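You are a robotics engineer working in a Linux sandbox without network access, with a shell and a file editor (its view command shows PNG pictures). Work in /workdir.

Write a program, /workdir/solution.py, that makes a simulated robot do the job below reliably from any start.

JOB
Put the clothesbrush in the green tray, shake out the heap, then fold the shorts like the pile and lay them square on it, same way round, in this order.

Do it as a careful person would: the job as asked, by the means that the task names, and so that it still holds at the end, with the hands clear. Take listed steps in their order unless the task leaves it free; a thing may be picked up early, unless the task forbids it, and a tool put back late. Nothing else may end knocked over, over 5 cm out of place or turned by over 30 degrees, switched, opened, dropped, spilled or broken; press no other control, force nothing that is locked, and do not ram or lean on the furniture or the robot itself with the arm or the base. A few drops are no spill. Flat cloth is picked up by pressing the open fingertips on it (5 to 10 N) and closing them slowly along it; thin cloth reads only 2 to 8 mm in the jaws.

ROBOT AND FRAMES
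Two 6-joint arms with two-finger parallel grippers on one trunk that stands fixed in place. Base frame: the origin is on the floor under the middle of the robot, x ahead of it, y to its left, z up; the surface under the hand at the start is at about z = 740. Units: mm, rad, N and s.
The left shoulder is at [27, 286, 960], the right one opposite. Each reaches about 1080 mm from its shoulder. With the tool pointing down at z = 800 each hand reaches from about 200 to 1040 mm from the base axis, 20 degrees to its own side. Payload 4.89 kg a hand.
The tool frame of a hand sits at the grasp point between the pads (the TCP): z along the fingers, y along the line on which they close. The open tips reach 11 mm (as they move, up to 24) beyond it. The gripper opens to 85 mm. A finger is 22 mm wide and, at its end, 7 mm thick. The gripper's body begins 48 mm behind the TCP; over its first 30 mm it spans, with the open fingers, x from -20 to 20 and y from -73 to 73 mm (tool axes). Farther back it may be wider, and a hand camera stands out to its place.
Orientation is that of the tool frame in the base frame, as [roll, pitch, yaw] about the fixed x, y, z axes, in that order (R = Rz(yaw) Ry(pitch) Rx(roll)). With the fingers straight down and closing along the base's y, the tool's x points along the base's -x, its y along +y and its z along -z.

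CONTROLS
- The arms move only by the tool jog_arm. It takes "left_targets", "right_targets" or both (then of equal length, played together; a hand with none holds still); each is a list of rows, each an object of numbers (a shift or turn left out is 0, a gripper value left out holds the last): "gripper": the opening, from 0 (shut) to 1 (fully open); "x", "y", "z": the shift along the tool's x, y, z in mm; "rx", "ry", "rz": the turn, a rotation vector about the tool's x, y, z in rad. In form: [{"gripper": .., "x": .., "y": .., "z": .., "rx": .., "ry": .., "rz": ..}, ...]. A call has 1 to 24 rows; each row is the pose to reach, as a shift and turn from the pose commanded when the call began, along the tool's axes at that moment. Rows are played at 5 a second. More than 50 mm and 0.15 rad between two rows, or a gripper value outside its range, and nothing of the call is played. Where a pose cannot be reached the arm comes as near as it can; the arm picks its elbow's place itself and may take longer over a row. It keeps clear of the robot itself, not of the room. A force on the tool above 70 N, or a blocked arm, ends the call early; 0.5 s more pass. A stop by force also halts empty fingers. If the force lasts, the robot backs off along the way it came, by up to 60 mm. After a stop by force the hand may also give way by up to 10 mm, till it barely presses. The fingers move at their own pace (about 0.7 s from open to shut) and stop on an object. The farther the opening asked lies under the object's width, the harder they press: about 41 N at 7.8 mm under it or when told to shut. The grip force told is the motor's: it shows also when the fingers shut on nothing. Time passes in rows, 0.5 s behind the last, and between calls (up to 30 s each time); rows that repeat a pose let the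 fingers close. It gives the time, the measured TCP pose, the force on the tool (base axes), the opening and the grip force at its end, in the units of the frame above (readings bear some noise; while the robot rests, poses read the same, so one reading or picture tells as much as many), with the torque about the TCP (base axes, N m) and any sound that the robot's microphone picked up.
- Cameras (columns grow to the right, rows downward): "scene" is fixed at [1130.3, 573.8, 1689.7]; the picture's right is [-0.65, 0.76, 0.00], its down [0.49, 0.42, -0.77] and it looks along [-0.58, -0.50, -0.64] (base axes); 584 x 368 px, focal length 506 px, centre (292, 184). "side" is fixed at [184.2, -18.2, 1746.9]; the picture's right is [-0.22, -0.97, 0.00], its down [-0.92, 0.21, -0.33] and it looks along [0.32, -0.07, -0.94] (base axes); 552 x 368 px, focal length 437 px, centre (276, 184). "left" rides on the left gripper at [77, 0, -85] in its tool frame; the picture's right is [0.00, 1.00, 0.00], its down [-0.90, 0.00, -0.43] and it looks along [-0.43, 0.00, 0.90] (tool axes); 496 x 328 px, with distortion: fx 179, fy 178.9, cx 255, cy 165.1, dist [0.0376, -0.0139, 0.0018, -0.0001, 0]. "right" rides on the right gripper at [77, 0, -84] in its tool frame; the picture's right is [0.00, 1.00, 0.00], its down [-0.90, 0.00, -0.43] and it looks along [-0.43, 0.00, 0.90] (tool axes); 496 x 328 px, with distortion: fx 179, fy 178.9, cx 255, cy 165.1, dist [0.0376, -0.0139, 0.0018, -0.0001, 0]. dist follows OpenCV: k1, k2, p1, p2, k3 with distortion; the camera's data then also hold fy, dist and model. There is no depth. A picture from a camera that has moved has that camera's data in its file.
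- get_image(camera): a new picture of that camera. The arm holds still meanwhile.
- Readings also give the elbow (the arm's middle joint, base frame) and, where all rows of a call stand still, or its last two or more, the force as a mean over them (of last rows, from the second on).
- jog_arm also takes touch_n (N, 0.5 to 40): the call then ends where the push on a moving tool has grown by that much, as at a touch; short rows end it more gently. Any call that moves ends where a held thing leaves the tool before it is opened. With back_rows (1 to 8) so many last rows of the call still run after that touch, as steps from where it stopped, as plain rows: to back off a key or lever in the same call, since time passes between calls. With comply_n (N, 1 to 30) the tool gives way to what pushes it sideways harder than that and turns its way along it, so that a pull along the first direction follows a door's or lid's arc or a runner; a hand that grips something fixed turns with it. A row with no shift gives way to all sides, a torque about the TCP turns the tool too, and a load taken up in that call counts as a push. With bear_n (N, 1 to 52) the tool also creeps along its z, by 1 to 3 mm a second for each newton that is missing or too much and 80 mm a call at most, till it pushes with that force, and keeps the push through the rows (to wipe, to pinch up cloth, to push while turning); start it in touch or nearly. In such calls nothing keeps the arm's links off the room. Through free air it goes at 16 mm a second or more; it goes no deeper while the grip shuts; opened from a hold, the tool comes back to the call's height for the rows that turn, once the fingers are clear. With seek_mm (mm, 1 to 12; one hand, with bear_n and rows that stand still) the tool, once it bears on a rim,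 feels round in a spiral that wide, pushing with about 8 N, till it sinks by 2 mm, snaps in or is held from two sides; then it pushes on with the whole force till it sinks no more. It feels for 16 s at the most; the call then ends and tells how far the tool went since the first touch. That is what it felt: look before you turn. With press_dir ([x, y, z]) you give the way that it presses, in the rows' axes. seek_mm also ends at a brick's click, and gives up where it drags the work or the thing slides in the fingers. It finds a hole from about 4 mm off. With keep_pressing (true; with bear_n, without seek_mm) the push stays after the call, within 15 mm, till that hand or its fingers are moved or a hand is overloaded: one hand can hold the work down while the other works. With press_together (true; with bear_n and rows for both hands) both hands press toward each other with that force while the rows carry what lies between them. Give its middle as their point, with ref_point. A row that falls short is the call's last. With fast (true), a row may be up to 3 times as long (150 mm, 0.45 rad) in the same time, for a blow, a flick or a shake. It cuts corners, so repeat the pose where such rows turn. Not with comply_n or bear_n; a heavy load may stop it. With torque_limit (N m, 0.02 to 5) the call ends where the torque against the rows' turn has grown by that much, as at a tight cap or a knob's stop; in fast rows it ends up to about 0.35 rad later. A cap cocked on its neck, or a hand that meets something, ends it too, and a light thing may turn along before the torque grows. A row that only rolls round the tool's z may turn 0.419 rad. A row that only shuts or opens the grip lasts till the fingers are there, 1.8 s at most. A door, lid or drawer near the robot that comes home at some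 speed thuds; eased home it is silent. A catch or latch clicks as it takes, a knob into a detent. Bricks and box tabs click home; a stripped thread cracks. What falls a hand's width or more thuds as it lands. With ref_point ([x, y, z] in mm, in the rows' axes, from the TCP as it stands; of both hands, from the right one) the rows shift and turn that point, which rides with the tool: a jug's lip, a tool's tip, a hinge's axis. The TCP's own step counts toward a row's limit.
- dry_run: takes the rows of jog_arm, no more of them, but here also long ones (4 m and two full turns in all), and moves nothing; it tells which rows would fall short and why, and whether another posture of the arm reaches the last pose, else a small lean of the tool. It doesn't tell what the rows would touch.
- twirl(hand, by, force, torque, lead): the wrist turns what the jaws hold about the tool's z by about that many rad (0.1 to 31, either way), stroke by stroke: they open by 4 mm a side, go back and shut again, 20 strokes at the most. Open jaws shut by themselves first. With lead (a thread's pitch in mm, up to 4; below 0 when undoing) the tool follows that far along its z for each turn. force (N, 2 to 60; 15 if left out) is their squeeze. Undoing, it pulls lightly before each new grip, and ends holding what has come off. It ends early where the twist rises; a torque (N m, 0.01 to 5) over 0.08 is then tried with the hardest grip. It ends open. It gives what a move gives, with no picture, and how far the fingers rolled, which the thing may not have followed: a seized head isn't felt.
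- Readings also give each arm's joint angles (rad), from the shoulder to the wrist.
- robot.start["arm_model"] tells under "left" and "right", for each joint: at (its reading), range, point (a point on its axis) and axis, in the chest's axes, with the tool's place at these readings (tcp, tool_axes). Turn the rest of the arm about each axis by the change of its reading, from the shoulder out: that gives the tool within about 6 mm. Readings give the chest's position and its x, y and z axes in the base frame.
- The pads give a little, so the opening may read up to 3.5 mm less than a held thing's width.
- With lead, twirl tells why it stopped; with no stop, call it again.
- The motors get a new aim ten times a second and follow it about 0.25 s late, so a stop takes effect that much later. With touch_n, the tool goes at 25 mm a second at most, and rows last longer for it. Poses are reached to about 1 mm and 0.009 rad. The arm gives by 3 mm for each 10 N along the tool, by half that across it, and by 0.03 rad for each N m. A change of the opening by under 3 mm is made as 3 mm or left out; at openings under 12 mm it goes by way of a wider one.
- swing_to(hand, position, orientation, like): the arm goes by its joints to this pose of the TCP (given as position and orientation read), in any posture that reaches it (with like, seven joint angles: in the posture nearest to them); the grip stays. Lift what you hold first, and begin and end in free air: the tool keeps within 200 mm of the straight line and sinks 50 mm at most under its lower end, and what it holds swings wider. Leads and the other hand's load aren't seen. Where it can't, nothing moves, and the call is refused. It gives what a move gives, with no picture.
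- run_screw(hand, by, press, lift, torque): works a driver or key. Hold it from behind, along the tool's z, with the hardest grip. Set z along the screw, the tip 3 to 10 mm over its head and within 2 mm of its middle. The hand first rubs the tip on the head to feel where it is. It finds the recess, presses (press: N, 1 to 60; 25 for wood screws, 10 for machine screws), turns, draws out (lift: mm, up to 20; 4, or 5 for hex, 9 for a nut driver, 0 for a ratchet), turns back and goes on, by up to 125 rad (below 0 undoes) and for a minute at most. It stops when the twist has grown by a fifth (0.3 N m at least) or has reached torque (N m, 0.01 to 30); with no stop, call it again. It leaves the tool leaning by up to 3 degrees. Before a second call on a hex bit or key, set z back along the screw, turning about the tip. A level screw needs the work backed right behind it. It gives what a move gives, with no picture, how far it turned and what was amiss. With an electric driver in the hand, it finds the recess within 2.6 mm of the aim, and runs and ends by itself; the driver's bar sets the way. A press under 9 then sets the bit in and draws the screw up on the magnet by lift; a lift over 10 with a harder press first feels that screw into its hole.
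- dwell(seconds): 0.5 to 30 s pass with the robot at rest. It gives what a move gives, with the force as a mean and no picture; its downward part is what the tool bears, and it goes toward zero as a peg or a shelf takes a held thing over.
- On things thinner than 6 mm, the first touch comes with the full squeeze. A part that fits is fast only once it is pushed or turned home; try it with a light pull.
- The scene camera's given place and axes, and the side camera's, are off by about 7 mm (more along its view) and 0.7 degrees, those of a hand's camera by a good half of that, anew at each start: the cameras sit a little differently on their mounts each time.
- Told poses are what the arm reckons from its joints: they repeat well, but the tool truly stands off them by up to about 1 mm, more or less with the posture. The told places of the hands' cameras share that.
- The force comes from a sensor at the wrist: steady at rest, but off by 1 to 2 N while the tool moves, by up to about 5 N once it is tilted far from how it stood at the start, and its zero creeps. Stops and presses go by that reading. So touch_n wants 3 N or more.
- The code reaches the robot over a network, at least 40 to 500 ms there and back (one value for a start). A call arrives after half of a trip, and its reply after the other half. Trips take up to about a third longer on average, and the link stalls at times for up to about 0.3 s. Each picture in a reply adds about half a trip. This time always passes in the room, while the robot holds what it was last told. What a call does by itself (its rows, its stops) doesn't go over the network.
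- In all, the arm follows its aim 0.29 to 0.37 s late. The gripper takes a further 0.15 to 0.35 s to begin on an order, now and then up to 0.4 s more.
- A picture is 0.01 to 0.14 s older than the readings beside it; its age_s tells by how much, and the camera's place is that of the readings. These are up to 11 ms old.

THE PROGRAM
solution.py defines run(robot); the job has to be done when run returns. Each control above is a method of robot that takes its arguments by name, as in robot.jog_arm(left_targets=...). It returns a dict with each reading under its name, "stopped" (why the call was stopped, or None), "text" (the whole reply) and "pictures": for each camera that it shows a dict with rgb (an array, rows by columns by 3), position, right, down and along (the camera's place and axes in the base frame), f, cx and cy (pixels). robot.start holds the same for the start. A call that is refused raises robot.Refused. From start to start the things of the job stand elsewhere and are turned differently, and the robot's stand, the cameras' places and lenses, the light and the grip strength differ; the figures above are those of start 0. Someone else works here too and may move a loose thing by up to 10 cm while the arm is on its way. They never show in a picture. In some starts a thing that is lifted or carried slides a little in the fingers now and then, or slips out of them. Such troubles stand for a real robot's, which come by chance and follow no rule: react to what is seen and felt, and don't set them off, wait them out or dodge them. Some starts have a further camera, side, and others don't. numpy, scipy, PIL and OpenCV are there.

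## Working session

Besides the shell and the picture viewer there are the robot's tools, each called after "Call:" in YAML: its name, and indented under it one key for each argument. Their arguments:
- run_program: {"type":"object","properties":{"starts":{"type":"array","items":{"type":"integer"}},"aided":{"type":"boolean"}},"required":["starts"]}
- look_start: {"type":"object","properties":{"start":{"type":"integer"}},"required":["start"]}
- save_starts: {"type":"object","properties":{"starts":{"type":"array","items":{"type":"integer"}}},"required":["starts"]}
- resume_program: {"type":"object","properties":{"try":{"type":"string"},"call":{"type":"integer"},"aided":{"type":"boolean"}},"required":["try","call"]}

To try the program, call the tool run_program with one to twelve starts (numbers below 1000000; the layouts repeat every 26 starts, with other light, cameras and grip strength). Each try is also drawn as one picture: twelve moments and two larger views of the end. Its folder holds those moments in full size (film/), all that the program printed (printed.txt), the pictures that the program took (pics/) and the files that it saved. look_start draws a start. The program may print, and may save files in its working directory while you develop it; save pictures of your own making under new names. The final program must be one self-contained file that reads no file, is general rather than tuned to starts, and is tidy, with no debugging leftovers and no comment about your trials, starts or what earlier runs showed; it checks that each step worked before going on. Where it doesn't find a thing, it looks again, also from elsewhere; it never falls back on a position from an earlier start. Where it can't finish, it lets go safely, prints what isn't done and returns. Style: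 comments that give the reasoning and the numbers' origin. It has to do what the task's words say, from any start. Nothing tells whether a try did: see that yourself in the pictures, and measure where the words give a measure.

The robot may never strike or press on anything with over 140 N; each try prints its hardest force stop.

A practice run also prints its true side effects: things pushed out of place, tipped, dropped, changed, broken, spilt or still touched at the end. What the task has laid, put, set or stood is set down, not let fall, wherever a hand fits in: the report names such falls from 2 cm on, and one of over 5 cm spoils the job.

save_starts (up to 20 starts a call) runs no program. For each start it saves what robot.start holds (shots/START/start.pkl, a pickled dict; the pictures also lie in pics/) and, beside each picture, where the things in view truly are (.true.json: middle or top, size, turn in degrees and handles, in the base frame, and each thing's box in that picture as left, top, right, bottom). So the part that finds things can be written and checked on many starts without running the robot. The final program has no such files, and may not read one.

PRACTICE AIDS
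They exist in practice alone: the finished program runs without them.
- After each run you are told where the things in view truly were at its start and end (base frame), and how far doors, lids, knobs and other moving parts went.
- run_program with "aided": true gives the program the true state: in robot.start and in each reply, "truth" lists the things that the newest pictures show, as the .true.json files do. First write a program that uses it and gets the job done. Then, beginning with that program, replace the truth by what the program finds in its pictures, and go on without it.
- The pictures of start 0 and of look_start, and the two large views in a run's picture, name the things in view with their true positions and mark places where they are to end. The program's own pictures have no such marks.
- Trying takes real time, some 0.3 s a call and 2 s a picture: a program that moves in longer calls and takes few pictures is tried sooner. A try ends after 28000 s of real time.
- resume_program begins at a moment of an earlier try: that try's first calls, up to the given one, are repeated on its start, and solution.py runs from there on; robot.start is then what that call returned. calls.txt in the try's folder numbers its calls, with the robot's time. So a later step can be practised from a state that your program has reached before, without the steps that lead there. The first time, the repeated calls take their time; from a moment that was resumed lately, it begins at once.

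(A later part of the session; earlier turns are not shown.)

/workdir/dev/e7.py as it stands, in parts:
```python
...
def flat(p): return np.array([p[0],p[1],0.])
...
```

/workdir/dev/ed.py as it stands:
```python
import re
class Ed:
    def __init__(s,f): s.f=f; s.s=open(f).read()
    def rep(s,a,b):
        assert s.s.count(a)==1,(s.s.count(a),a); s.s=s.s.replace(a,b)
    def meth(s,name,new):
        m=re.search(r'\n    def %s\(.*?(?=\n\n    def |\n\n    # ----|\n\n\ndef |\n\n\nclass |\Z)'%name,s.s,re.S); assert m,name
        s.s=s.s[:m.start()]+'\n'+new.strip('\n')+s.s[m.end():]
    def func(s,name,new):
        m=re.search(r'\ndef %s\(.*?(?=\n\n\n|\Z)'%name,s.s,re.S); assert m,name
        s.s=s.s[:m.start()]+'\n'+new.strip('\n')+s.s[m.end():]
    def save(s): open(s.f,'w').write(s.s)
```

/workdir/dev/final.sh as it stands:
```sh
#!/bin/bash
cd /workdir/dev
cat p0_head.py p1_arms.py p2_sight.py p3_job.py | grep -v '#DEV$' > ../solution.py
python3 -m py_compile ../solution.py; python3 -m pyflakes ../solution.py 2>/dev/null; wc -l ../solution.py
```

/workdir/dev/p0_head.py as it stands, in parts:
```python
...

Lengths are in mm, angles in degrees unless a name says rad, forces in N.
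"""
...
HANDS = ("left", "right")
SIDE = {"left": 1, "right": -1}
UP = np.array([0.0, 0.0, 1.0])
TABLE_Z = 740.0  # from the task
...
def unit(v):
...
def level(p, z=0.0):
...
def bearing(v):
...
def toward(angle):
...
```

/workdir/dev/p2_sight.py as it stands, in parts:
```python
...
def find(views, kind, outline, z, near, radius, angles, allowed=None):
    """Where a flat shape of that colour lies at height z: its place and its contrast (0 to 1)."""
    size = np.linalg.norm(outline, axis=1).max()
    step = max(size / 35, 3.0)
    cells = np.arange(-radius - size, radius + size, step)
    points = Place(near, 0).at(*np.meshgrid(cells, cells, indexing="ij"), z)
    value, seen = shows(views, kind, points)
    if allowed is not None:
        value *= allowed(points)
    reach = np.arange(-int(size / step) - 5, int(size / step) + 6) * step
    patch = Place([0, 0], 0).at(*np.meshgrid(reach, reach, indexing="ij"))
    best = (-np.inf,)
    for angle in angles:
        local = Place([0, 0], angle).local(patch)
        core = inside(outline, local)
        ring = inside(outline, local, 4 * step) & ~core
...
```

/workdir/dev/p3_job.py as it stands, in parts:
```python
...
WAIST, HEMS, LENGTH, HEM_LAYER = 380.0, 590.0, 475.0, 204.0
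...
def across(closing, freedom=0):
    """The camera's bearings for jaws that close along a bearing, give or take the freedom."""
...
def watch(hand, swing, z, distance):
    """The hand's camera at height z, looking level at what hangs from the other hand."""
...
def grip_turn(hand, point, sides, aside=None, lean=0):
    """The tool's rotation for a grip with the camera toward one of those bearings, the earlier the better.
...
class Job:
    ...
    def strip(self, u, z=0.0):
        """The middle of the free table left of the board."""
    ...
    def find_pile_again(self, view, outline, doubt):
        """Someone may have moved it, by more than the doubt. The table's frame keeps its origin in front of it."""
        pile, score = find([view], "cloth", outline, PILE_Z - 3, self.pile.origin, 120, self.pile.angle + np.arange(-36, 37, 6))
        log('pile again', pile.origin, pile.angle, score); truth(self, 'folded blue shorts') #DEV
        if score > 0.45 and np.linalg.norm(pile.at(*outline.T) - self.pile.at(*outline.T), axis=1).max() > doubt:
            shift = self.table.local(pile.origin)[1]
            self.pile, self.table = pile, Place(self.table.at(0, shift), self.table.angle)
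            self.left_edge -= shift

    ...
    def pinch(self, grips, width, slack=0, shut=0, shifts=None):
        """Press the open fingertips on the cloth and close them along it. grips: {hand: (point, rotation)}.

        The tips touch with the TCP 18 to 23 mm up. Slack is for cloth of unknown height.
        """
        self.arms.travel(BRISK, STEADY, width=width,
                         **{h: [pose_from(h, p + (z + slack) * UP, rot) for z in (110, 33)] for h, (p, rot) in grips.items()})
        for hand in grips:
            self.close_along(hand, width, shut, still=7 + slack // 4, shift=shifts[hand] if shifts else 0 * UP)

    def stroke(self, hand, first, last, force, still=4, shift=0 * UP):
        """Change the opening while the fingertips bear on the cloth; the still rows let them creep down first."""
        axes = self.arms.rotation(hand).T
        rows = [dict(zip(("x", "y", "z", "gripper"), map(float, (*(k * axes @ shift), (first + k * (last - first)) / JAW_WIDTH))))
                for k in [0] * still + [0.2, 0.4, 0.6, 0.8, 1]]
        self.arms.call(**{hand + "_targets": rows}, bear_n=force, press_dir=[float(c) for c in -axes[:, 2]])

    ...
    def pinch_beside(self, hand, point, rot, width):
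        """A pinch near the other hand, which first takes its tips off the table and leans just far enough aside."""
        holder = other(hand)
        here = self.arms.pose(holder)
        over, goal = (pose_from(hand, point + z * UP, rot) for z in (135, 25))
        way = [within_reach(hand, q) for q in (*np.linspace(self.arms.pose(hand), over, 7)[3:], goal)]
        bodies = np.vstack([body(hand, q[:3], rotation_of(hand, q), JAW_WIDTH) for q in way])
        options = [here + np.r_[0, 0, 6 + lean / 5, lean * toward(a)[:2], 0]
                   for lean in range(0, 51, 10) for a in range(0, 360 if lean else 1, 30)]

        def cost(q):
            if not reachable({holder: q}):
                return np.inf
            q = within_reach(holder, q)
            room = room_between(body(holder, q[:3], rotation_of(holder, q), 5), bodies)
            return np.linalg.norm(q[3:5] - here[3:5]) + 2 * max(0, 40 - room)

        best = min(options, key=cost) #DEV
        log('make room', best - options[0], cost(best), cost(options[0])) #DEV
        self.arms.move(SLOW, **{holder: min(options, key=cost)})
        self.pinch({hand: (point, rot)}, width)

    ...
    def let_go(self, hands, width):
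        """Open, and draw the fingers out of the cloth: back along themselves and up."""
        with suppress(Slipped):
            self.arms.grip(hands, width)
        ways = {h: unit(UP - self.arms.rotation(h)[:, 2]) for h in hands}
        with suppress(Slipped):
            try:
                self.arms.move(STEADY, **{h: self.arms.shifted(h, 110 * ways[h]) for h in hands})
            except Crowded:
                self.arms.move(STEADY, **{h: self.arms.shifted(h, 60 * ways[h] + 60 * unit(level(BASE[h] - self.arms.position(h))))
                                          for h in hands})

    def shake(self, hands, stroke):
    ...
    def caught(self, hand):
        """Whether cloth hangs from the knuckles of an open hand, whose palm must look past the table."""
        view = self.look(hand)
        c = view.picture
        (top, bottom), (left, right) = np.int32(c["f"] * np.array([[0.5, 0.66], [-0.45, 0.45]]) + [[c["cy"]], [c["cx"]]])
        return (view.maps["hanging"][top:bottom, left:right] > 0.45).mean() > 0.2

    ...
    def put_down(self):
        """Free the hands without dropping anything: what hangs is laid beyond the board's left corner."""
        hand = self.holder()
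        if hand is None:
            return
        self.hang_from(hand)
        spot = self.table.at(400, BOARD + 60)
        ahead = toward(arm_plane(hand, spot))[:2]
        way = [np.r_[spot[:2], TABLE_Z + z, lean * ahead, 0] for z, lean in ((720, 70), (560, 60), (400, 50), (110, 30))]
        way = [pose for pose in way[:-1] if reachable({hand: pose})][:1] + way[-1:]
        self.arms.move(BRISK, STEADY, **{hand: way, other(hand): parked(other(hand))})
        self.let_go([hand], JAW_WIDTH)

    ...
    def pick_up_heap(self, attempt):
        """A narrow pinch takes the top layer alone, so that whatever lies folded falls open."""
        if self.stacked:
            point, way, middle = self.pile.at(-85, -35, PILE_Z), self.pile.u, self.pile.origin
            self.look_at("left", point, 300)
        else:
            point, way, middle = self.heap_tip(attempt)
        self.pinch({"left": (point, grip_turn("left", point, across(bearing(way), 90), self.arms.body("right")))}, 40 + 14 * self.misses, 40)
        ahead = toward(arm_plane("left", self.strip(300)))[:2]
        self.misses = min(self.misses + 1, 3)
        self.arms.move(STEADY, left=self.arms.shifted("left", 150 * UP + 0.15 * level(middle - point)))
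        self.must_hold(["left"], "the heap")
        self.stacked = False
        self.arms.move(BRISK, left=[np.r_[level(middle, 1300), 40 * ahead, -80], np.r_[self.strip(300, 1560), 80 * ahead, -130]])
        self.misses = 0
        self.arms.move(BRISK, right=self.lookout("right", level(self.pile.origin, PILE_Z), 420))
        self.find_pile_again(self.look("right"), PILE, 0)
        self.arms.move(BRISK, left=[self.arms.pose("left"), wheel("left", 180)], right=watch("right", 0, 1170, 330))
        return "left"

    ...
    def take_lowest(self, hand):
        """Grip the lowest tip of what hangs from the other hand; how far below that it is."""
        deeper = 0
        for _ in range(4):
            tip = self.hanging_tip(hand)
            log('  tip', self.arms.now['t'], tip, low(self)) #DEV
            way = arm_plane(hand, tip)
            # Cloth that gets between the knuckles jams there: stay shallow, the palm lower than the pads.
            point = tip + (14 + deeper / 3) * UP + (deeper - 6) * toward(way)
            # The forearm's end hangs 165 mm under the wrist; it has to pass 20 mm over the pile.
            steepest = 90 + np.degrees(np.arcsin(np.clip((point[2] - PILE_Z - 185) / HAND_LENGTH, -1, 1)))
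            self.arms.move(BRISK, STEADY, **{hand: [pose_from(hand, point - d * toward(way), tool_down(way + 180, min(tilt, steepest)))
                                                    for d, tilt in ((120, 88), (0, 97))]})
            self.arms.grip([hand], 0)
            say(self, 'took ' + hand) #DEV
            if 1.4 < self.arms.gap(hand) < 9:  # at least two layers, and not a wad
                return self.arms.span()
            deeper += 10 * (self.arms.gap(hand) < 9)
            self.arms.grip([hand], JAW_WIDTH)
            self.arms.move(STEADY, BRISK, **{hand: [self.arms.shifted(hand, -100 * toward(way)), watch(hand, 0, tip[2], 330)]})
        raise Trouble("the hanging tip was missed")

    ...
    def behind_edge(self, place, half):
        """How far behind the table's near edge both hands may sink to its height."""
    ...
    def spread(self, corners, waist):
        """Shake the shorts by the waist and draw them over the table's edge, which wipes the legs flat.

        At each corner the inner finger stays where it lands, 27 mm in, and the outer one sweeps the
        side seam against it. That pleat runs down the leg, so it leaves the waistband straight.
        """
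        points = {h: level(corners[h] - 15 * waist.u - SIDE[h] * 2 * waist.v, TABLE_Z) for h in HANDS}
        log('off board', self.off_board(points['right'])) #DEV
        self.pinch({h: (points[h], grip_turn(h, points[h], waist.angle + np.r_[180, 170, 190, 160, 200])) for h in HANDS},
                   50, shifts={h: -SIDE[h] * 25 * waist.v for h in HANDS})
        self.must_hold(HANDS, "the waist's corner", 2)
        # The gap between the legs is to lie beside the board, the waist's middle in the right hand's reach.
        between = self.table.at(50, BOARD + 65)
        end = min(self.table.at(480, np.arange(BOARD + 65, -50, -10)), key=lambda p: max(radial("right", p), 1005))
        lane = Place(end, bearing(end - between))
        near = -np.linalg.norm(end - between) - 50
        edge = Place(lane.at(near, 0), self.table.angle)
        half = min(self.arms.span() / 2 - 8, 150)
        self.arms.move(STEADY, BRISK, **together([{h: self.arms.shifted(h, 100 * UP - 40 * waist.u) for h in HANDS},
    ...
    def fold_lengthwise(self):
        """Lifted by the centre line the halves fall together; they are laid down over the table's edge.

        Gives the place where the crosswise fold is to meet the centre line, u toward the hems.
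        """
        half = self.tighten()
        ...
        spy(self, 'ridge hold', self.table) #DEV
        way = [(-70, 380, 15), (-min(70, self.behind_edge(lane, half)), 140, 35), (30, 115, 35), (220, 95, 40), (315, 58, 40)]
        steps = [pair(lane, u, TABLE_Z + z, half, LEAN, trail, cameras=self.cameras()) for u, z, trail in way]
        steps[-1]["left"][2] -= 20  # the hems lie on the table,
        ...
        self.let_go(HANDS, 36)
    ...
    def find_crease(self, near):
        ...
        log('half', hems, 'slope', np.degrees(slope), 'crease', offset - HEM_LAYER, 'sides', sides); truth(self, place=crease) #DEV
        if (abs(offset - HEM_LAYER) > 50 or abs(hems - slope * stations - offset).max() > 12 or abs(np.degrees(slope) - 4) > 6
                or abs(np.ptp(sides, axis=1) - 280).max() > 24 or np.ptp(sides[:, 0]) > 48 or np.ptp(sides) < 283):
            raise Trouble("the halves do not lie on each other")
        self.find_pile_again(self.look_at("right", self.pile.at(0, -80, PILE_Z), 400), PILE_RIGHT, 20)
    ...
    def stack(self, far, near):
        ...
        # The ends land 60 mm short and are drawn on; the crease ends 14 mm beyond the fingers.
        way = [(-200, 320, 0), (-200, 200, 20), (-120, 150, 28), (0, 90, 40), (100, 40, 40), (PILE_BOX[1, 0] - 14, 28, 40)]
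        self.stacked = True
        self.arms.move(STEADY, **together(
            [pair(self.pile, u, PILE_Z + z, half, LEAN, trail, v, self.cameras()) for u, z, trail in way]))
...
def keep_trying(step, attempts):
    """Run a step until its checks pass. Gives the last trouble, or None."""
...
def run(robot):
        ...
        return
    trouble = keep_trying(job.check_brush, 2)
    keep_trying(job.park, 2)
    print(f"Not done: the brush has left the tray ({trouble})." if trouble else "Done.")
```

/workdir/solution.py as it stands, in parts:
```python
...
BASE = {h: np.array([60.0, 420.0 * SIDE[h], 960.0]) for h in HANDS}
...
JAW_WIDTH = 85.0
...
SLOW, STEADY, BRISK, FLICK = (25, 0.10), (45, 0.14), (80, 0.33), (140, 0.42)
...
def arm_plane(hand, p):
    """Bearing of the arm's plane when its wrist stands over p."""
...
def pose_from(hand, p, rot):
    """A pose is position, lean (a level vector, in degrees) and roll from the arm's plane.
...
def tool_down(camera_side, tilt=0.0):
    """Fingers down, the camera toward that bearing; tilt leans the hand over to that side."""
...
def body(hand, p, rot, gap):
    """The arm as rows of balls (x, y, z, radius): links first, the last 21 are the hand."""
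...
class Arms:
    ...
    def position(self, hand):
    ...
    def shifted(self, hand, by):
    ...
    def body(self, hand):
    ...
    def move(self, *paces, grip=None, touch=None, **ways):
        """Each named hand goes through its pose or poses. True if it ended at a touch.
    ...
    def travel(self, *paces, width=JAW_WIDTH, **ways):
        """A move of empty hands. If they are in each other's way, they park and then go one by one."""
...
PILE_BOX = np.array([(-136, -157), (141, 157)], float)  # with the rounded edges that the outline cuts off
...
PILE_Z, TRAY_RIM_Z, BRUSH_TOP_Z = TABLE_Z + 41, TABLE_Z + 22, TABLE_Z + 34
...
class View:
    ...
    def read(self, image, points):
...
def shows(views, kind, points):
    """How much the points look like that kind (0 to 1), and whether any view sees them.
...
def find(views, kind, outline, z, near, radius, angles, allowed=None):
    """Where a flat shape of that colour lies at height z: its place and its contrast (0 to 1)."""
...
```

```bash
cd /workdir/dev; python3 - <<'P'
from ed import *
e=Ed('p3_job.py')
e.rep('''        pile, score = find([view], "cloth", outline, PILE_Z - 3, self.pile.origin, 120, self.pile.angle + np.arange(-36, 37, 6))
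''','''        angles = self.pile.angle + np.arange(-36, 37, 6)
        pile, score = find([view], "cloth", outline, PILE_Z - 3, self.pile.origin, 120, angles)
''')
e.rep('''        self.arms.travel(BRISK, STEADY, width=width,
                         **{h: [pose_from(h, p + (z + slack) * UP, rot) for z in (110, 33)] for h, (p, rot) in grips.items()})
''','''        ways = {h: [pose_from(h, p + (z + slack) * UP, rot) for z in (110, 33)] for h, (p, rot) in grips.items()}
        self.arms.travel(BRISK, STEADY, width=width, **ways)
''')
e.rep('''        rows = [dict(zip(("x", "y", "z", "gripper"), map(float, (*(k * axes @ shift), (first + k * (last - first)) / JAW_WIDTH))))
                for k in [0] * still + [0.2, 0.4, 0.6, 0.8, 1]]
''','''        values = np.linspace(np.r_[0, 0, 0, first / JAW_WIDTH], np.r_[axes @ shift, last / JAW_WIDTH], 6).tolist()
        rows = [dict(zip(("x", "y", "z", "gripper"), row)) for row in values[:1] * still + values[1:]]
''')
e.rep('''press_dir=[float(c) for c in -axes[:, 2]]''','''press_dir=(-axes[:, 2]).tolist()''')
e.rep('''                self.arms.move(STEADY, **{h: self.arms.shifted(h, 60 * ways[h] + 60 * unit(level(BASE[h] - self.arms.position(h))))
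                                          for h in hands})
''','''                home = {h: unit(level(BASE[h] - self.arms.position(h))) for h in hands}
                self.arms.move(STEADY, **{h: self.arms.shifted(h, 60 * (ways[h] + home[h])) for h in hands})
''')
e.rep('''        (top, bottom), (left, right) = np.int32(c["f"] * np.array([[0.5, 0.66], [-0.45, 0.45]]) + [[c["cy"]], [c["cx"]]])
''','''        top, bottom = np.int32(c["cy"] + c["f"] * np.array([0.5, 0.66]))  # the strip just above the palm
        left, right = np.int32(c["cx"] + c["f"] * np.array([-0.45, 0.45]))
''')
e.rep('''        way = [np.r_[spot[:2], TABLE_Z + z, lean * ahead, 0] for z, lean in ((720, 70), (560, 60), (400, 50), (110, 30))]
''','''        way = [np.r_[spot[:2], TABLE_Z + z, lean * ahead, 0]
               for z, lean in ((720, 70), (560, 60), (400, 50), (110, 30))]
''')
e.rep('''        self.pinch({"left": (point, grip_turn("left", point, across(bearing(way), 90), self.arms.body("right")))}, 40 + 14 * self.misses, 40)
        ahead = toward(arm_plane("left", self.strip(300)))[:2]
''','''        rot = grip_turn("left", point, across(bearing(way), 90), self.arms.body("right"))
        self.pinch({"left": (point, rot)}, 40 + 14 * self.misses, slack=40)
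''')
e.rep('''        self.arms.move(BRISK, left=[np.r_[level(middle, 1300), 40 * ahead, -80], np.r_[self.strip(300, 1560), 80 * ahead, -130]])
        self.misses = 0
''','''        # Up over the heap's middle, so that it sweeps nothing; then it hangs aside and the whole pile shows.
        ahead = toward(arm_plane("left", self.strip(300)))[:2]
        self.arms.move(BRISK, left=[np.r_[level(middle, 1300), 40 * ahead, -80],
                                    np.r_[self.strip(300, 1560), 80 * ahead, -130]])
        self.misses = 0
''')
e.rep('''            self.arms.move(BRISK, STEADY, **{hand: [pose_from(hand, point - d * toward(way), tool_down(way + 180, min(tilt, steepest)))
                                                    for d, tilt in ((120, 88), (0, 97))]})
''','''            approach = [pose_from(hand, point - back * toward(way), tool_down(way + 180, min(tilt, steepest)))
                        for back, tilt in ((120, 88), (0, 97))]
            self.arms.move(BRISK, STEADY, **{hand: approach})
''')
e.rep('''            self.arms.move(STEADY, BRISK, **{hand: [self.arms.shifted(hand, -100 * toward(way)), watch(hand, 0, tip[2], 330)]})
''','''            retreat = [self.arms.shifted(hand, -100 * toward(way)), watch(hand, 0, tip[2], 330)]
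            self.arms.move(STEADY, BRISK, **{hand: retreat})
''')
e.rep('''        self.pinch({h: (points[h], grip_turn(h, points[h], waist.angle + np.r_[180, 170, 190, 160, 200])) for h in HANDS},
                   50, shifts={h: -SIDE[h] * 25 * waist.v for h in HANDS})
''','''        sides = waist.angle + np.r_[180, 170, 190, 160, 200]
        self.pinch({h: (points[h], grip_turn(h, points[h], sides)) for h in HANDS}, 50,
                   shifts={h: -SIDE[h] * 25 * waist.v for h in HANDS})
''')
e.rep('''        way = [(-70, 380, 15), (-min(70, self.behind_edge(lane, half)), 140, 35), (30, 115, 35), (220, 95, 40), (315, 58, 40)]
''','''        back = min(70, self.behind_edge(lane, half))
        way = [(-70, 380, 15), (-back, 140, 35), (30, 115, 35), (220, 95, 40), (315, 58, 40)]
''')
e.rep('''        if (abs(offset - HEM_LAYER) > 50 or abs(hems - slope * stations - offset).max() > 12 or abs(np.degrees(slope) - 4) > 6
                or abs(np.ptp(sides, axis=1) - 280).max() > 24 or np.ptp(sides[:, 0]) > 48 or np.ptp(sides) < 283):
''','''        # One leg has a straight hem that slants by 4 degrees, and is 260 to 300 mm wide up to the crease.
        one_hem = abs(hems - slope * stations - offset).max() <= 12 and abs(np.degrees(slope) - 4) <= 6
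        one_leg = abs(np.ptp(sides, axis=1) - 280).max() <= 24 and np.ptp(sides[:, 0]) <= 48 and np.ptp(sides) >= 283
        if not (one_hem and one_leg and abs(offset - HEM_LAYER) <= 50):
''')
e.rep('''        way = [(-200, 320, 0), (-200, 200, 20), (-120, 150, 28), (0, 90, 40), (100, 40, 40), (PILE_BOX[1, 0] - 14, 28, 40)]
''','''        way = [(-200, 320, 0), (-200, 200, 20), (-120, 150, 28), (0, 90, 40), (100, 40, 40),
               (PILE_BOX[1, 0] - 14, 28, 40)]
''')
e.rep('''    trouble = keep_trying(job.check_brush, 2)
''','''    trouble = keep_trying(job.check_brush, 2) and keep_trying(job.tidy_brush, 6)
''')
e.rep('''        best = min(options, key=cost) #DEV''','''        best = min(options, key=cost) #DEV''')
e.save()
e=Ed('p0_head.py')
e.rep('''Lengths are in mm, angles''','''The hand cameras do all the looking. The shorts go through these stages, each of them checked:
1. They are hung up and regripped at their lowest tip until the hands hold both outer hem corners.
2. Shaken and laid down, they offer the waist; shaken by that and drawn over the table's edge, they lie flat.
3. Lifted by the centre line, they fold lengthwise.
4. Lifted by the crosswise crease, they fold again and are laid on the pile.
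A stage that fails sends them back to an earlier one.

Lengths are in mm, angles''')
e.save()
P
./final.sh; awk 'length>120 {print NR": "$0}' ../solution.py; python3 - <<'P'
import ast,re,collections
s=open('/workdir/solution.py').read(); t=ast.parse(s)
names=collections.Counter(re.findall(r'\b[A-Za-z_]\w*\b',s))
for n in ast.walk(t):
    if isinstance(n,(ast.FunctionDef,ast.ClassDef)) and names[n.name]<2: print('unused',n.name)
    if isinstance(n,ast.Name) and isinstance(n.ctx,ast.Store) and names[n.id]<2: print('unused',n.id)
for f in ast.walk(t):
    if isinstance(f,ast.FunctionDef):
        st={n.id for n in ast.walk(f) if isinstance(n,ast.Name) and isinstance(n.ctx,ast.Store)}|{a.arg for a in f.args.args}
        ld={n.id for n in ast.walk(f) if isinstance(n,ast.Name) and isinstance(n.ctx,ast.Load)}
        if st-ld-{'_','self'}: print(f.name,st-ld-{'_','self'})
P
grep -nE "\b(log|say|spy|truth|print)\(" ../solution.py; timeout 500 python3 fake.py 18 7 0 14 | cut -c1-200 | head -20
```

```text
1293 ../solution.py
find {'seen'}
323:        light = np.log(cv2.GaussianBlur(picture["rgb"].astype(np.float32), (0, 0), 0.7) + 4)
1284:        print(f"Not done: the brush is not in the tray ({trouble}); the shorts were not begun.")
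1289:        print(f"Not done: the shorts do not lie neatly folded on the pile ({trouble}).")
1293:    print(f"Not done: the brush has left the tray ({trouble})." if trouble else "Done.")
Done.
18 t=198 room=23 [array([433.,  14., 764.]), array([649., 192., 898.])] [] 
Done.
7 t=198 room=52 [array([542., 290., 845.]), array([762., 233., 768.])] [] 
Done.
0 t=193 room=76 [array([ 725.,   -8., 1664.]), array([ 528.,   63., 1355.])] [] 
Done.
14 t=195 room=90 [array([334.,  48., 885.]), array([764.,  35., 879.])] [] 
```

```bash
cd /workdir/dev; python3 - <<'P'
from ed import *
e=Ed('p2_sight.py')
e.rep('''    value, seen = shows(views, kind, points)
    if allowed''','''    value, _ = shows(views, kind, points)
    if allowed''')
e.save()
P
./final.sh; cp ../solution.py final_v1.txt
```

```text
1293 ../solution.py
```

Call:
run_program:
  starts: [1040,1042,1044,1047,1049,1051,1053,1056,1058,1059,1064,1065]
  aided: false

```text
start 1040: the program ran to its end; ended at 277 s after 125 calls; force stops 0; side effects: none; picture: runs/046_start1040/film.png
truly, at the start (base frame, mm): clothesbrush middle [715.0, -83.0, 757.0], turned 73.0 degrees; brush tray top [411.0, -414.0, 744.0], turned 93.0 degrees; blue work shorts middle [562.0, 198.0, 773.0], its own corners (two of the hem, then the upper outer ends) [[514.0, 176.0, 742.0], [627.0, 167.0, 741.0], [616.0, 162.0, 769.0], [570.0, 135.0, 742.0]], the middle of its top edge [655.0, 209.0, 788.0], 21% lying open; folded blue shorts middle [481.0, -135.0, 773.0], turned 90.0 degrees; green tray middle [411.0, -414.0, 751.0], turned 93.0 degrees; folded blue shorts middle [490.0, -133.0, 757.0], turned 88.0 degrees; plywood board middle [478.0, -140.0, 744.0], turned 89.0 degrees
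truly, at the end (base frame, mm): clothesbrush middle [412.0, -414.0, 761.0], turned 3.0 degrees; brush tray top [411.0, -414.0, 744.0], turned 93.0 degrees; blue work shorts middle [497.0, -151.0, 790.0], its own corners (two of the hem, then the upper outer ends) [[423.0, 31.0, 787.0], [433.0, 17.0, 782.0], [352.0, -130.0, 805.0], [346.0, -115.0, 792.0]], the middle of its top edge [355.0, -291.0, 785.0], 32% lying open; green tray middle [411.0, -414.0, 751.0], turned 93.0 degrees
Done.

start 1042: the program ran to its end; ended at 534 s after 250 calls; force stops 0; side effects: none; picture: runs/046_start1042/film.png
truly, at the start (base frame, mm): clothesbrush middle [863.0, -130.0, 757.0], turned 89.0 degrees; brush tray top [617.0, -463.0, 744.0], turned 87.0 degrees; blue work shorts middle [712.0, 147.0, 773.0], its own corners (two of the hem, then the upper outer ends) [[664.0, 126.0, 742.0], [777.0, 117.0, 741.0], [766.0, 112.0, 769.0], [721.0, 84.0, 742.0]], the middle of its top edge [805.0, 159.0, 788.0], 21% lying open; folded blue shorts middle [641.0, -182.0, 773.0], turned 88.0 degrees; folded blue shorts middle [649.0, -184.0, 757.0], turned 85.0 degrees; plywood board middle [637.0, -187.0, 744.0], turned 86.0 degrees; green tray middle [617.0, -463.0, 751.0], turned 87.0 degrees
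truly, at the end (base frame, mm): clothesbrush middle [615.0, -463.0, 761.0], turned -3.0 degrees; brush tray top [617.0, -463.0, 744.0], turned 87.0 degrees; blue work shorts middle [650.0, -201.0, 791.0], its own corners (two of the hem, then the upper outer ends) [[609.0, -44.0, 782.0], [578.0, -20.0, 779.0], [509.0, -139.0, 791.0], [523.0, -156.0, 800.0]], the middle of its top edge [497.0, -317.0, 793.0], 31% lying open
Done.

start 1044: the program ran to its end; ended at 394 s after 190 calls; force stops 0; side effects: none; picture: runs/046_start1044/film.png
truly, at the start (base frame, mm): clothesbrush middle [763.0, -146.0, 757.0], turned 81.0 degrees; brush tray top [510.0, -471.0, 744.0], turned 77.0 degrees; blue work shorts middle [600.0, 239.0, 742.0], its own corners (two of the hem, then the upper outer ends) [[805.0, 23.0, 742.0], [808.0, 33.0, 748.0], [354.0, 226.0, 751.0], [353.0, 222.0, 744.0]], the middle of its top edge [386.0, 391.0, 691.0], 50% lying open; folded blue shorts middle [549.0, -209.0, 773.0], turned 91.0 degrees; folded blue shorts middle [556.0, -207.0, 757.0], turned 89.0 degrees; plywood board middle [545.0, -215.0, 744.0], turned 90.0 degrees; green tray middle [510.0, -471.0, 751.0], turned 77.0 degrees
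truly, at the end (base frame, mm): clothesbrush middle [519.0, -472.0, 761.0], turned -13.0 degrees; brush tray top [510.0, -471.0, 744.0], turned 77.0 degrees; blue work shorts middle [569.0, -225.0, 790.0], its own corners (two of the hem, then the upper outer ends) [[511.0, -45.0, 778.0], [491.0, -56.0, 789.0], [416.0, -177.0, 788.0], [429.0, -174.0, 805.0]], the middle of its top edge [428.0, -363.0, 799.0], 31% lying open
Done.

start 1047: the program ran to its end; ended at 485 s after 214 calls; force stops 0; side effects: none; picture: runs/046_start1047/film.png
truly, at the start (base frame, mm): clothesbrush middle [857.0, 26.0, 757.0], turned 89.0 degrees; brush tray top [609.0, -279.0, 744.0], turned 86.0 degrees; blue work shorts middle [709.0, 361.0, 773.0], its own corners (two of the hem, then the upper outer ends) [[700.0, 308.0, 741.0], [817.0, 313.0, 741.0], [831.0, 422.0, 743.0], [682.0, 449.0, 743.0]], the middle of its top edge [787.0, 377.0, 741.0], 18% lying open; green tray middle [609.0, -279.0, 751.0], turned 86.0 degrees; folded blue shorts middle [648.0, 12.0, 773.0], turned 90.0 degrees; folded blue shorts middle [656.0, 13.0, 757.0], turned 87.0 degrees; plywood board middle [644.0, 6.0, 744.0], turned 89.0 degrees
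truly, at the end (base frame, mm): clothesbrush middle [609.0, -282.0, 761.0], turned -4.0 degrees; brush tray top [609.0, -279.0, 744.0], turned 86.0 degrees; blue work shorts middle [668.0, 17.0, 794.0], its own corners (two of the hem, then the upper outer ends) [[613.0, 171.0, 781.0], [581.0, 168.0, 772.0], [536.0, 48.0, 783.0], [550.0, 6.0, 836.0]], the middle of its top edge [538.0, -140.0, 788.0], 30% lying open
Done.

start 1049: the program ran to its end; ended at 267 s after 124 calls; force stops 0; side effects: none; picture: runs/046_start1049/film.png
truly, at the start (base frame, mm): clothesbrush middle [863.0, 7.0, 757.0], turned 87.0 degrees; brush tray top [633.0, -327.0, 744.0], turned 115.0 degrees; blue work shorts middle [697.0, 399.0, 740.0], its own corners (two of the hem, then the upper outer ends) [[892.0, 174.0, 742.0], [897.0, 188.0, 748.0], [450.0, 397.0, 752.0], [449.0, 393.0, 745.0]], the middle of its top edge [490.0, 537.0, 666.0], 49% lying open; green tray middle [633.0, -327.0, 751.0], turned 115.0 degrees; folded blue shorts middle [647.0, -42.0, 773.0], turned 91.0 degrees; folded blue shorts middle [655.0, -40.0, 757.0], turned 89.0 degrees; plywood board middle [643.0, -48.0, 744.0], turned 90.0 degrees
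truly, at the end (base frame, mm): clothesbrush middle [632.0, -328.0, 761.0], turned 25.0 degrees; brush tray top [633.0, -327.0, 744.0], turned 115.0 degrees; blue work shorts middle [663.0, -58.0, 789.0], its own corners (two of the hem, then the upper outer ends) [[596.0, 120.0, 783.0], [580.0, 119.0, 786.0], [514.0, -15.0, 793.0], [529.0, -12.0, 799.0]], the middle of its top edge [517.0, -197.0, 792.0], 31% lying open
Done.

start 1051: the program ran to its end; ended at 517 s after 263 calls; force stops 0; side effects: none; picture: runs/046_start1051/film.png
truly, at the start (base frame, mm): clothesbrush middle [780.0, -10.0, 757.0], turned 115.0 degrees; brush tray top [517.0, -404.0, 744.0], turned 76.0 degrees; blue work shorts middle [594.0, 352.0, 743.0], its own corners (two of the hem, then the upper outer ends) [[866.0, 230.0, 742.0], [864.0, 240.0, 748.0], [371.0, 246.0, 751.0], [372.0, 242.0, 745.0]], the middle of its top edge [328.0, 436.0, 741.0], 50% lying open; folded blue shorts middle [545.0, -103.0, 773.0], turned 95.0 degrees; folded blue shorts middle [552.0, -104.0, 757.0], turned 92.0 degrees; plywood board middle [542.0, -108.0, 744.0], turned 94.0 degrees; green tray middle [517.0, -404.0, 751.0], turned 76.0 degrees
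truly, at the end (base frame, mm): clothesbrush middle [514.0, -405.0, 761.0], turned 165.0 degrees; brush tray top [517.0, -404.0, 744.0], turned 76.0 degrees; blue work shorts middle [555.0, -124.0, 790.0], its own corners (two of the hem, then the upper outer ends) [[457.0, 46.0, 775.0], [486.0, 52.0, 785.0], [407.0, -109.0, 807.0], [410.0, -82.0, 799.0]], the middle of its top edge [423.0, -254.0, 792.0], 30% lying open
Done.

start 1053: the program ran to its end; ended at 300 s after 146 calls; force stops 0; side effects: none; picture: runs/046_start1053/film.png
truly, at the start (base frame, mm): clothesbrush middle [813.0, -80.0, 757.0], turned 92.0 degrees; brush tray top [539.0, -405.0, 744.0], turned 99.0 degrees; blue work shorts middle [662.0, 197.0, 773.0], its own corners (two of the hem, then the upper outer ends) [[614.0, 176.0, 742.0], [727.0, 167.0, 741.0], [716.0, 162.0, 769.0], [671.0, 134.0, 742.0]], the middle of its top edge [755.0, 209.0, 788.0], 21% lying open; folded blue shorts middle [587.0, -140.0, 773.0], turned 91.0 degrees; folded blue shorts middle [595.0, -137.0, 757.0], turned 89.0 degrees; plywood board middle [583.0, -145.0, 744.0], turned 90.0 degrees; green tray middle [539.0, -405.0, 751.0], turned 99.0 degrees
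truly, at the end (base frame, mm): clothesbrush middle [536.0, -408.0, 761.0], turned 8.0 degrees; brush tray top [539.0, -405.0, 744.0], turned 99.0 degrees; blue work shorts middle [606.0, -168.0, 791.0], its own corners (two of the hem, then the upper outer ends) [[523.0, -11.0, 805.0], [537.0, -2.0, 783.0], [462.0, -121.0, 800.0], [451.0, -139.0, 789.0]], the middle of its top edge [468.0, -290.0, 793.0], 31% lying open
Done.

start 1056: the program ran to its end; ended at 552 s after 242 calls; force stops 0; side effects: none; picture: runs/046_start1056/film.png
truly, at the start (base frame, mm): clothesbrush middle [816.0, -139.0, 757.0], turned 100.0 degrees; brush tray top [540.0, -495.0, 744.0], turned 78.0 degrees; blue work shorts middle [662.0, 148.0, 773.0], its own corners (two of the hem, then the upper outer ends) [[614.0, 126.0, 742.0], [727.0, 117.0, 741.0], [716.0, 112.0, 769.0], [670.0, 85.0, 742.0]], the middle of its top edge [755.0, 159.0, 788.0], 21% lying open; folded blue shorts middle [589.0, -196.0, 773.0], turned 94.0 degrees; folded blue shorts middle [596.0, -196.0, 757.0], turned 91.0 degrees; plywood board middle [585.0, -201.0, 744.0], turned 93.0 degrees; green tray middle [540.0, -495.0, 751.0], turned 78.0 degrees
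truly, at the end (base frame, mm): clothesbrush middle [537.0, -495.0, 761.0], turned -12.0 degrees; brush tray top [540.0, -495.0, 744.0], turned 78.0 degrees; blue work shorts middle [603.0, -216.0, 791.0], its own corners (two of the hem, then the upper outer ends) [[527.0, -52.0, 777.0], [501.0, -66.0, 780.0], [451.0, -175.0, 786.0], [461.0, -189.0, 813.0]], the middle of its top edge [462.0, -346.0, 792.0], 30% lying open
Done.

start 1058: the program ran to its end; ended at 1878 s after 967 calls; force stops 0; side effects: none; picture: runs/046_start1058/film.png
truly, at the start (base frame, mm): clothesbrush middle [836.0, 109.0, 757.0], turned 124.0 degrees; brush tray top [898.0, -299.0, 744.0], turned 113.0 degrees; blue work shorts middle [531.0, 209.0, 773.0], its own corners (two of the hem, then the upper outer ends) [[550.0, 259.0, 742.0], [464.0, 185.0, 741.0], [468.0, 196.0, 769.0], [481.0, 248.0, 742.0]], the middle of its top edge [474.0, 136.0, 788.0], 21% lying open; folded blue shorts middle [695.0, -79.0, 773.0], turned 132.0 degrees; folded blue shorts middle [703.0, -75.0, 757.0], turned 130.0 degrees; plywood board middle [695.0, -86.0, 744.0], turned 131.0 degrees
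truly, at the end (base frame, mm): clothesbrush middle [909.0, -298.0, 761.0], turned -157.0 degrees; brush tray top [898.0, -299.0, 744.0], turned 113.0 degrees; blue work shorts middle [748.0, -68.0, 792.0], its own corners (two of the hem, then the upper outer ends) [[562.0, 9.0, 776.0], [587.0, 19.0, 782.0], [639.0, -146.0, 806.0], [622.0, -123.0, 792.0]], the middle of its top edge [718.0, -234.0, 789.0], 31% lying open
Not done: the shorts do not lie neatly folded on the pile (the shorts do not lie square on the pile).

start 1059: the program ran to its end; ended at 686 s after 438 calls; force stops 0; side effects: none; picture: runs/046_start1059/film.png
truly, at the start (base frame, mm): clothesbrush middle [699.0, -115.0, 757.0], turned 79.0 degrees; brush tray top [441.0, -450.0, 744.0], turned 84.0 degrees; blue work shorts middle [577.0, 209.0, 773.0], its own corners (two of the hem, then the upper outer ends) [[586.0, 261.0, 741.0], [470.0, 256.0, 741.0], [455.0, 148.0, 743.0], [604.0, 121.0, 743.0]], the middle of its top edge [499.0, 193.0, 741.0], 18% lying open; folded blue shorts middle [478.0, -150.0, 773.0], turned 90.0 degrees; folded blue shorts middle [486.0, -148.0, 757.0], turned 88.0 degrees; plywood board middle [474.0, -155.0, 744.0], turned 89.0 degrees; green tray middle [441.0, -450.0, 751.0], turned 84.0 degrees
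truly, at the end (base frame, mm): clothesbrush middle [438.0, -454.0, 761.0], turned -7.0 degrees; brush tray top [441.0, -450.0, 744.0], turned 84.0 degrees; blue work shorts middle [696.0, 47.0, 772.0], its own corners (two of the hem, then the upper outer ends) [[781.0, 4.0, 741.0], [784.0, 109.0, 775.0], [793.0, 119.0, 766.0], [614.0, 39.0, 741.0]], the middle of its top edge [633.0, 136.0, 752.0], 17% lying open; green tray middle [441.0, -450.0, 751.0], turned 84.0 degrees
Not done: the shorts do not lie neatly folded on the pile (the left hand cannot reach [ 582.  271. 1480.]).

start 1064: the program ran to its end; ended at 306 s after 126 calls; force stops 0; side effects: none; picture: runs/046_start1064/film.png
truly, at the start (base frame, mm): clothesbrush middle [698.0, -114.0, 757.0], turned 90.0 degrees; brush tray top [422.0, -475.0, 744.0], turned 98.0 degrees; blue work shorts middle [544.0, 242.0, 741.0], its own corners (two of the hem, then the upper outer ends) [[745.0, 23.0, 742.0], [749.0, 34.0, 748.0], [298.0, 233.0, 751.0], [296.0, 228.0, 745.0]], the middle of its top edge [332.0, 390.0, 682.0], 50% lying open; folded blue shorts middle [490.0, -198.0, 773.0], turned 94.0 degrees; folded blue shorts middle [497.0, -198.0, 757.0], turned 91.0 degrees; plywood board middle [486.0, -204.0, 744.0], turned 93.0 degrees; green tray middle [422.0, -475.0, 751.0], turned 98.0 degrees
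truly, at the end (base frame, mm): clothesbrush middle [420.0, -473.0, 761.0], turned 8.0 degrees; brush tray top [422.0, -475.0, 744.0], turned 98.0 degrees; blue work shorts middle [508.0, -213.0, 790.0], its own corners (two of the hem, then the upper outer ends) [[432.0, -46.0, 782.0], [404.0, -37.0, 769.0], [369.0, -169.0, 785.0], [367.0, -191.0, 799.0]], the middle of its top edge [378.0, -356.0, 787.0], 31% lying open; green tray middle [422.0, -475.0, 751.0], turned 98.0 degrees
Done.

start 1065: the program ran to its end; ended at 278 s after 124 calls; force stops 0; side effects: none; picture: runs/046_start1065/film.png
truly, at the start (base frame, mm): clothesbrush middle [716.0, 45.0, 757.0], turned 112.0 degrees; brush tray top [492.0, -338.0, 744.0], turned 101.0 degrees; blue work shorts middle [577.0, 309.0, 773.0], its own corners (two of the hem, then the upper outer ends) [[586.0, 361.0, 741.0], [470.0, 356.0, 741.0], [455.0, 248.0, 743.0], [604.0, 221.0, 743.0]], the middle of its top edge [499.0, 293.0, 741.0], 18% lying open; folded blue shorts middle [495.0, -15.0, 773.0], turned 95.0 degrees; folded blue shorts middle [502.0, -16.0, 757.0], turned 93.0 degrees; plywood board middle [492.0, -21.0, 744.0], turned 94.0 degrees; green tray middle [492.0, -338.0, 751.0], turned 101.0 degrees
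truly, at the end (base frame, mm): clothesbrush middle [489.0, -338.0, 761.0], turned 11.0 degrees; brush tray top [492.0, -338.0, 744.0], turned 101.0 degrees; blue work shorts middle [516.0, -26.0, 790.0], its own corners (two of the hem, then the upper outer ends) [[440.0, 120.0, 783.0], [409.0, 140.0, 781.0], [370.0, 10.0, 793.0], [374.0, -17.0, 808.0]], the middle of its top edge [392.0, -178.0, 785.0], 31% lying open
Done.
```

```bash
cd /workdir/dev; python3 fv.py 046
```

```text
(no output)
```

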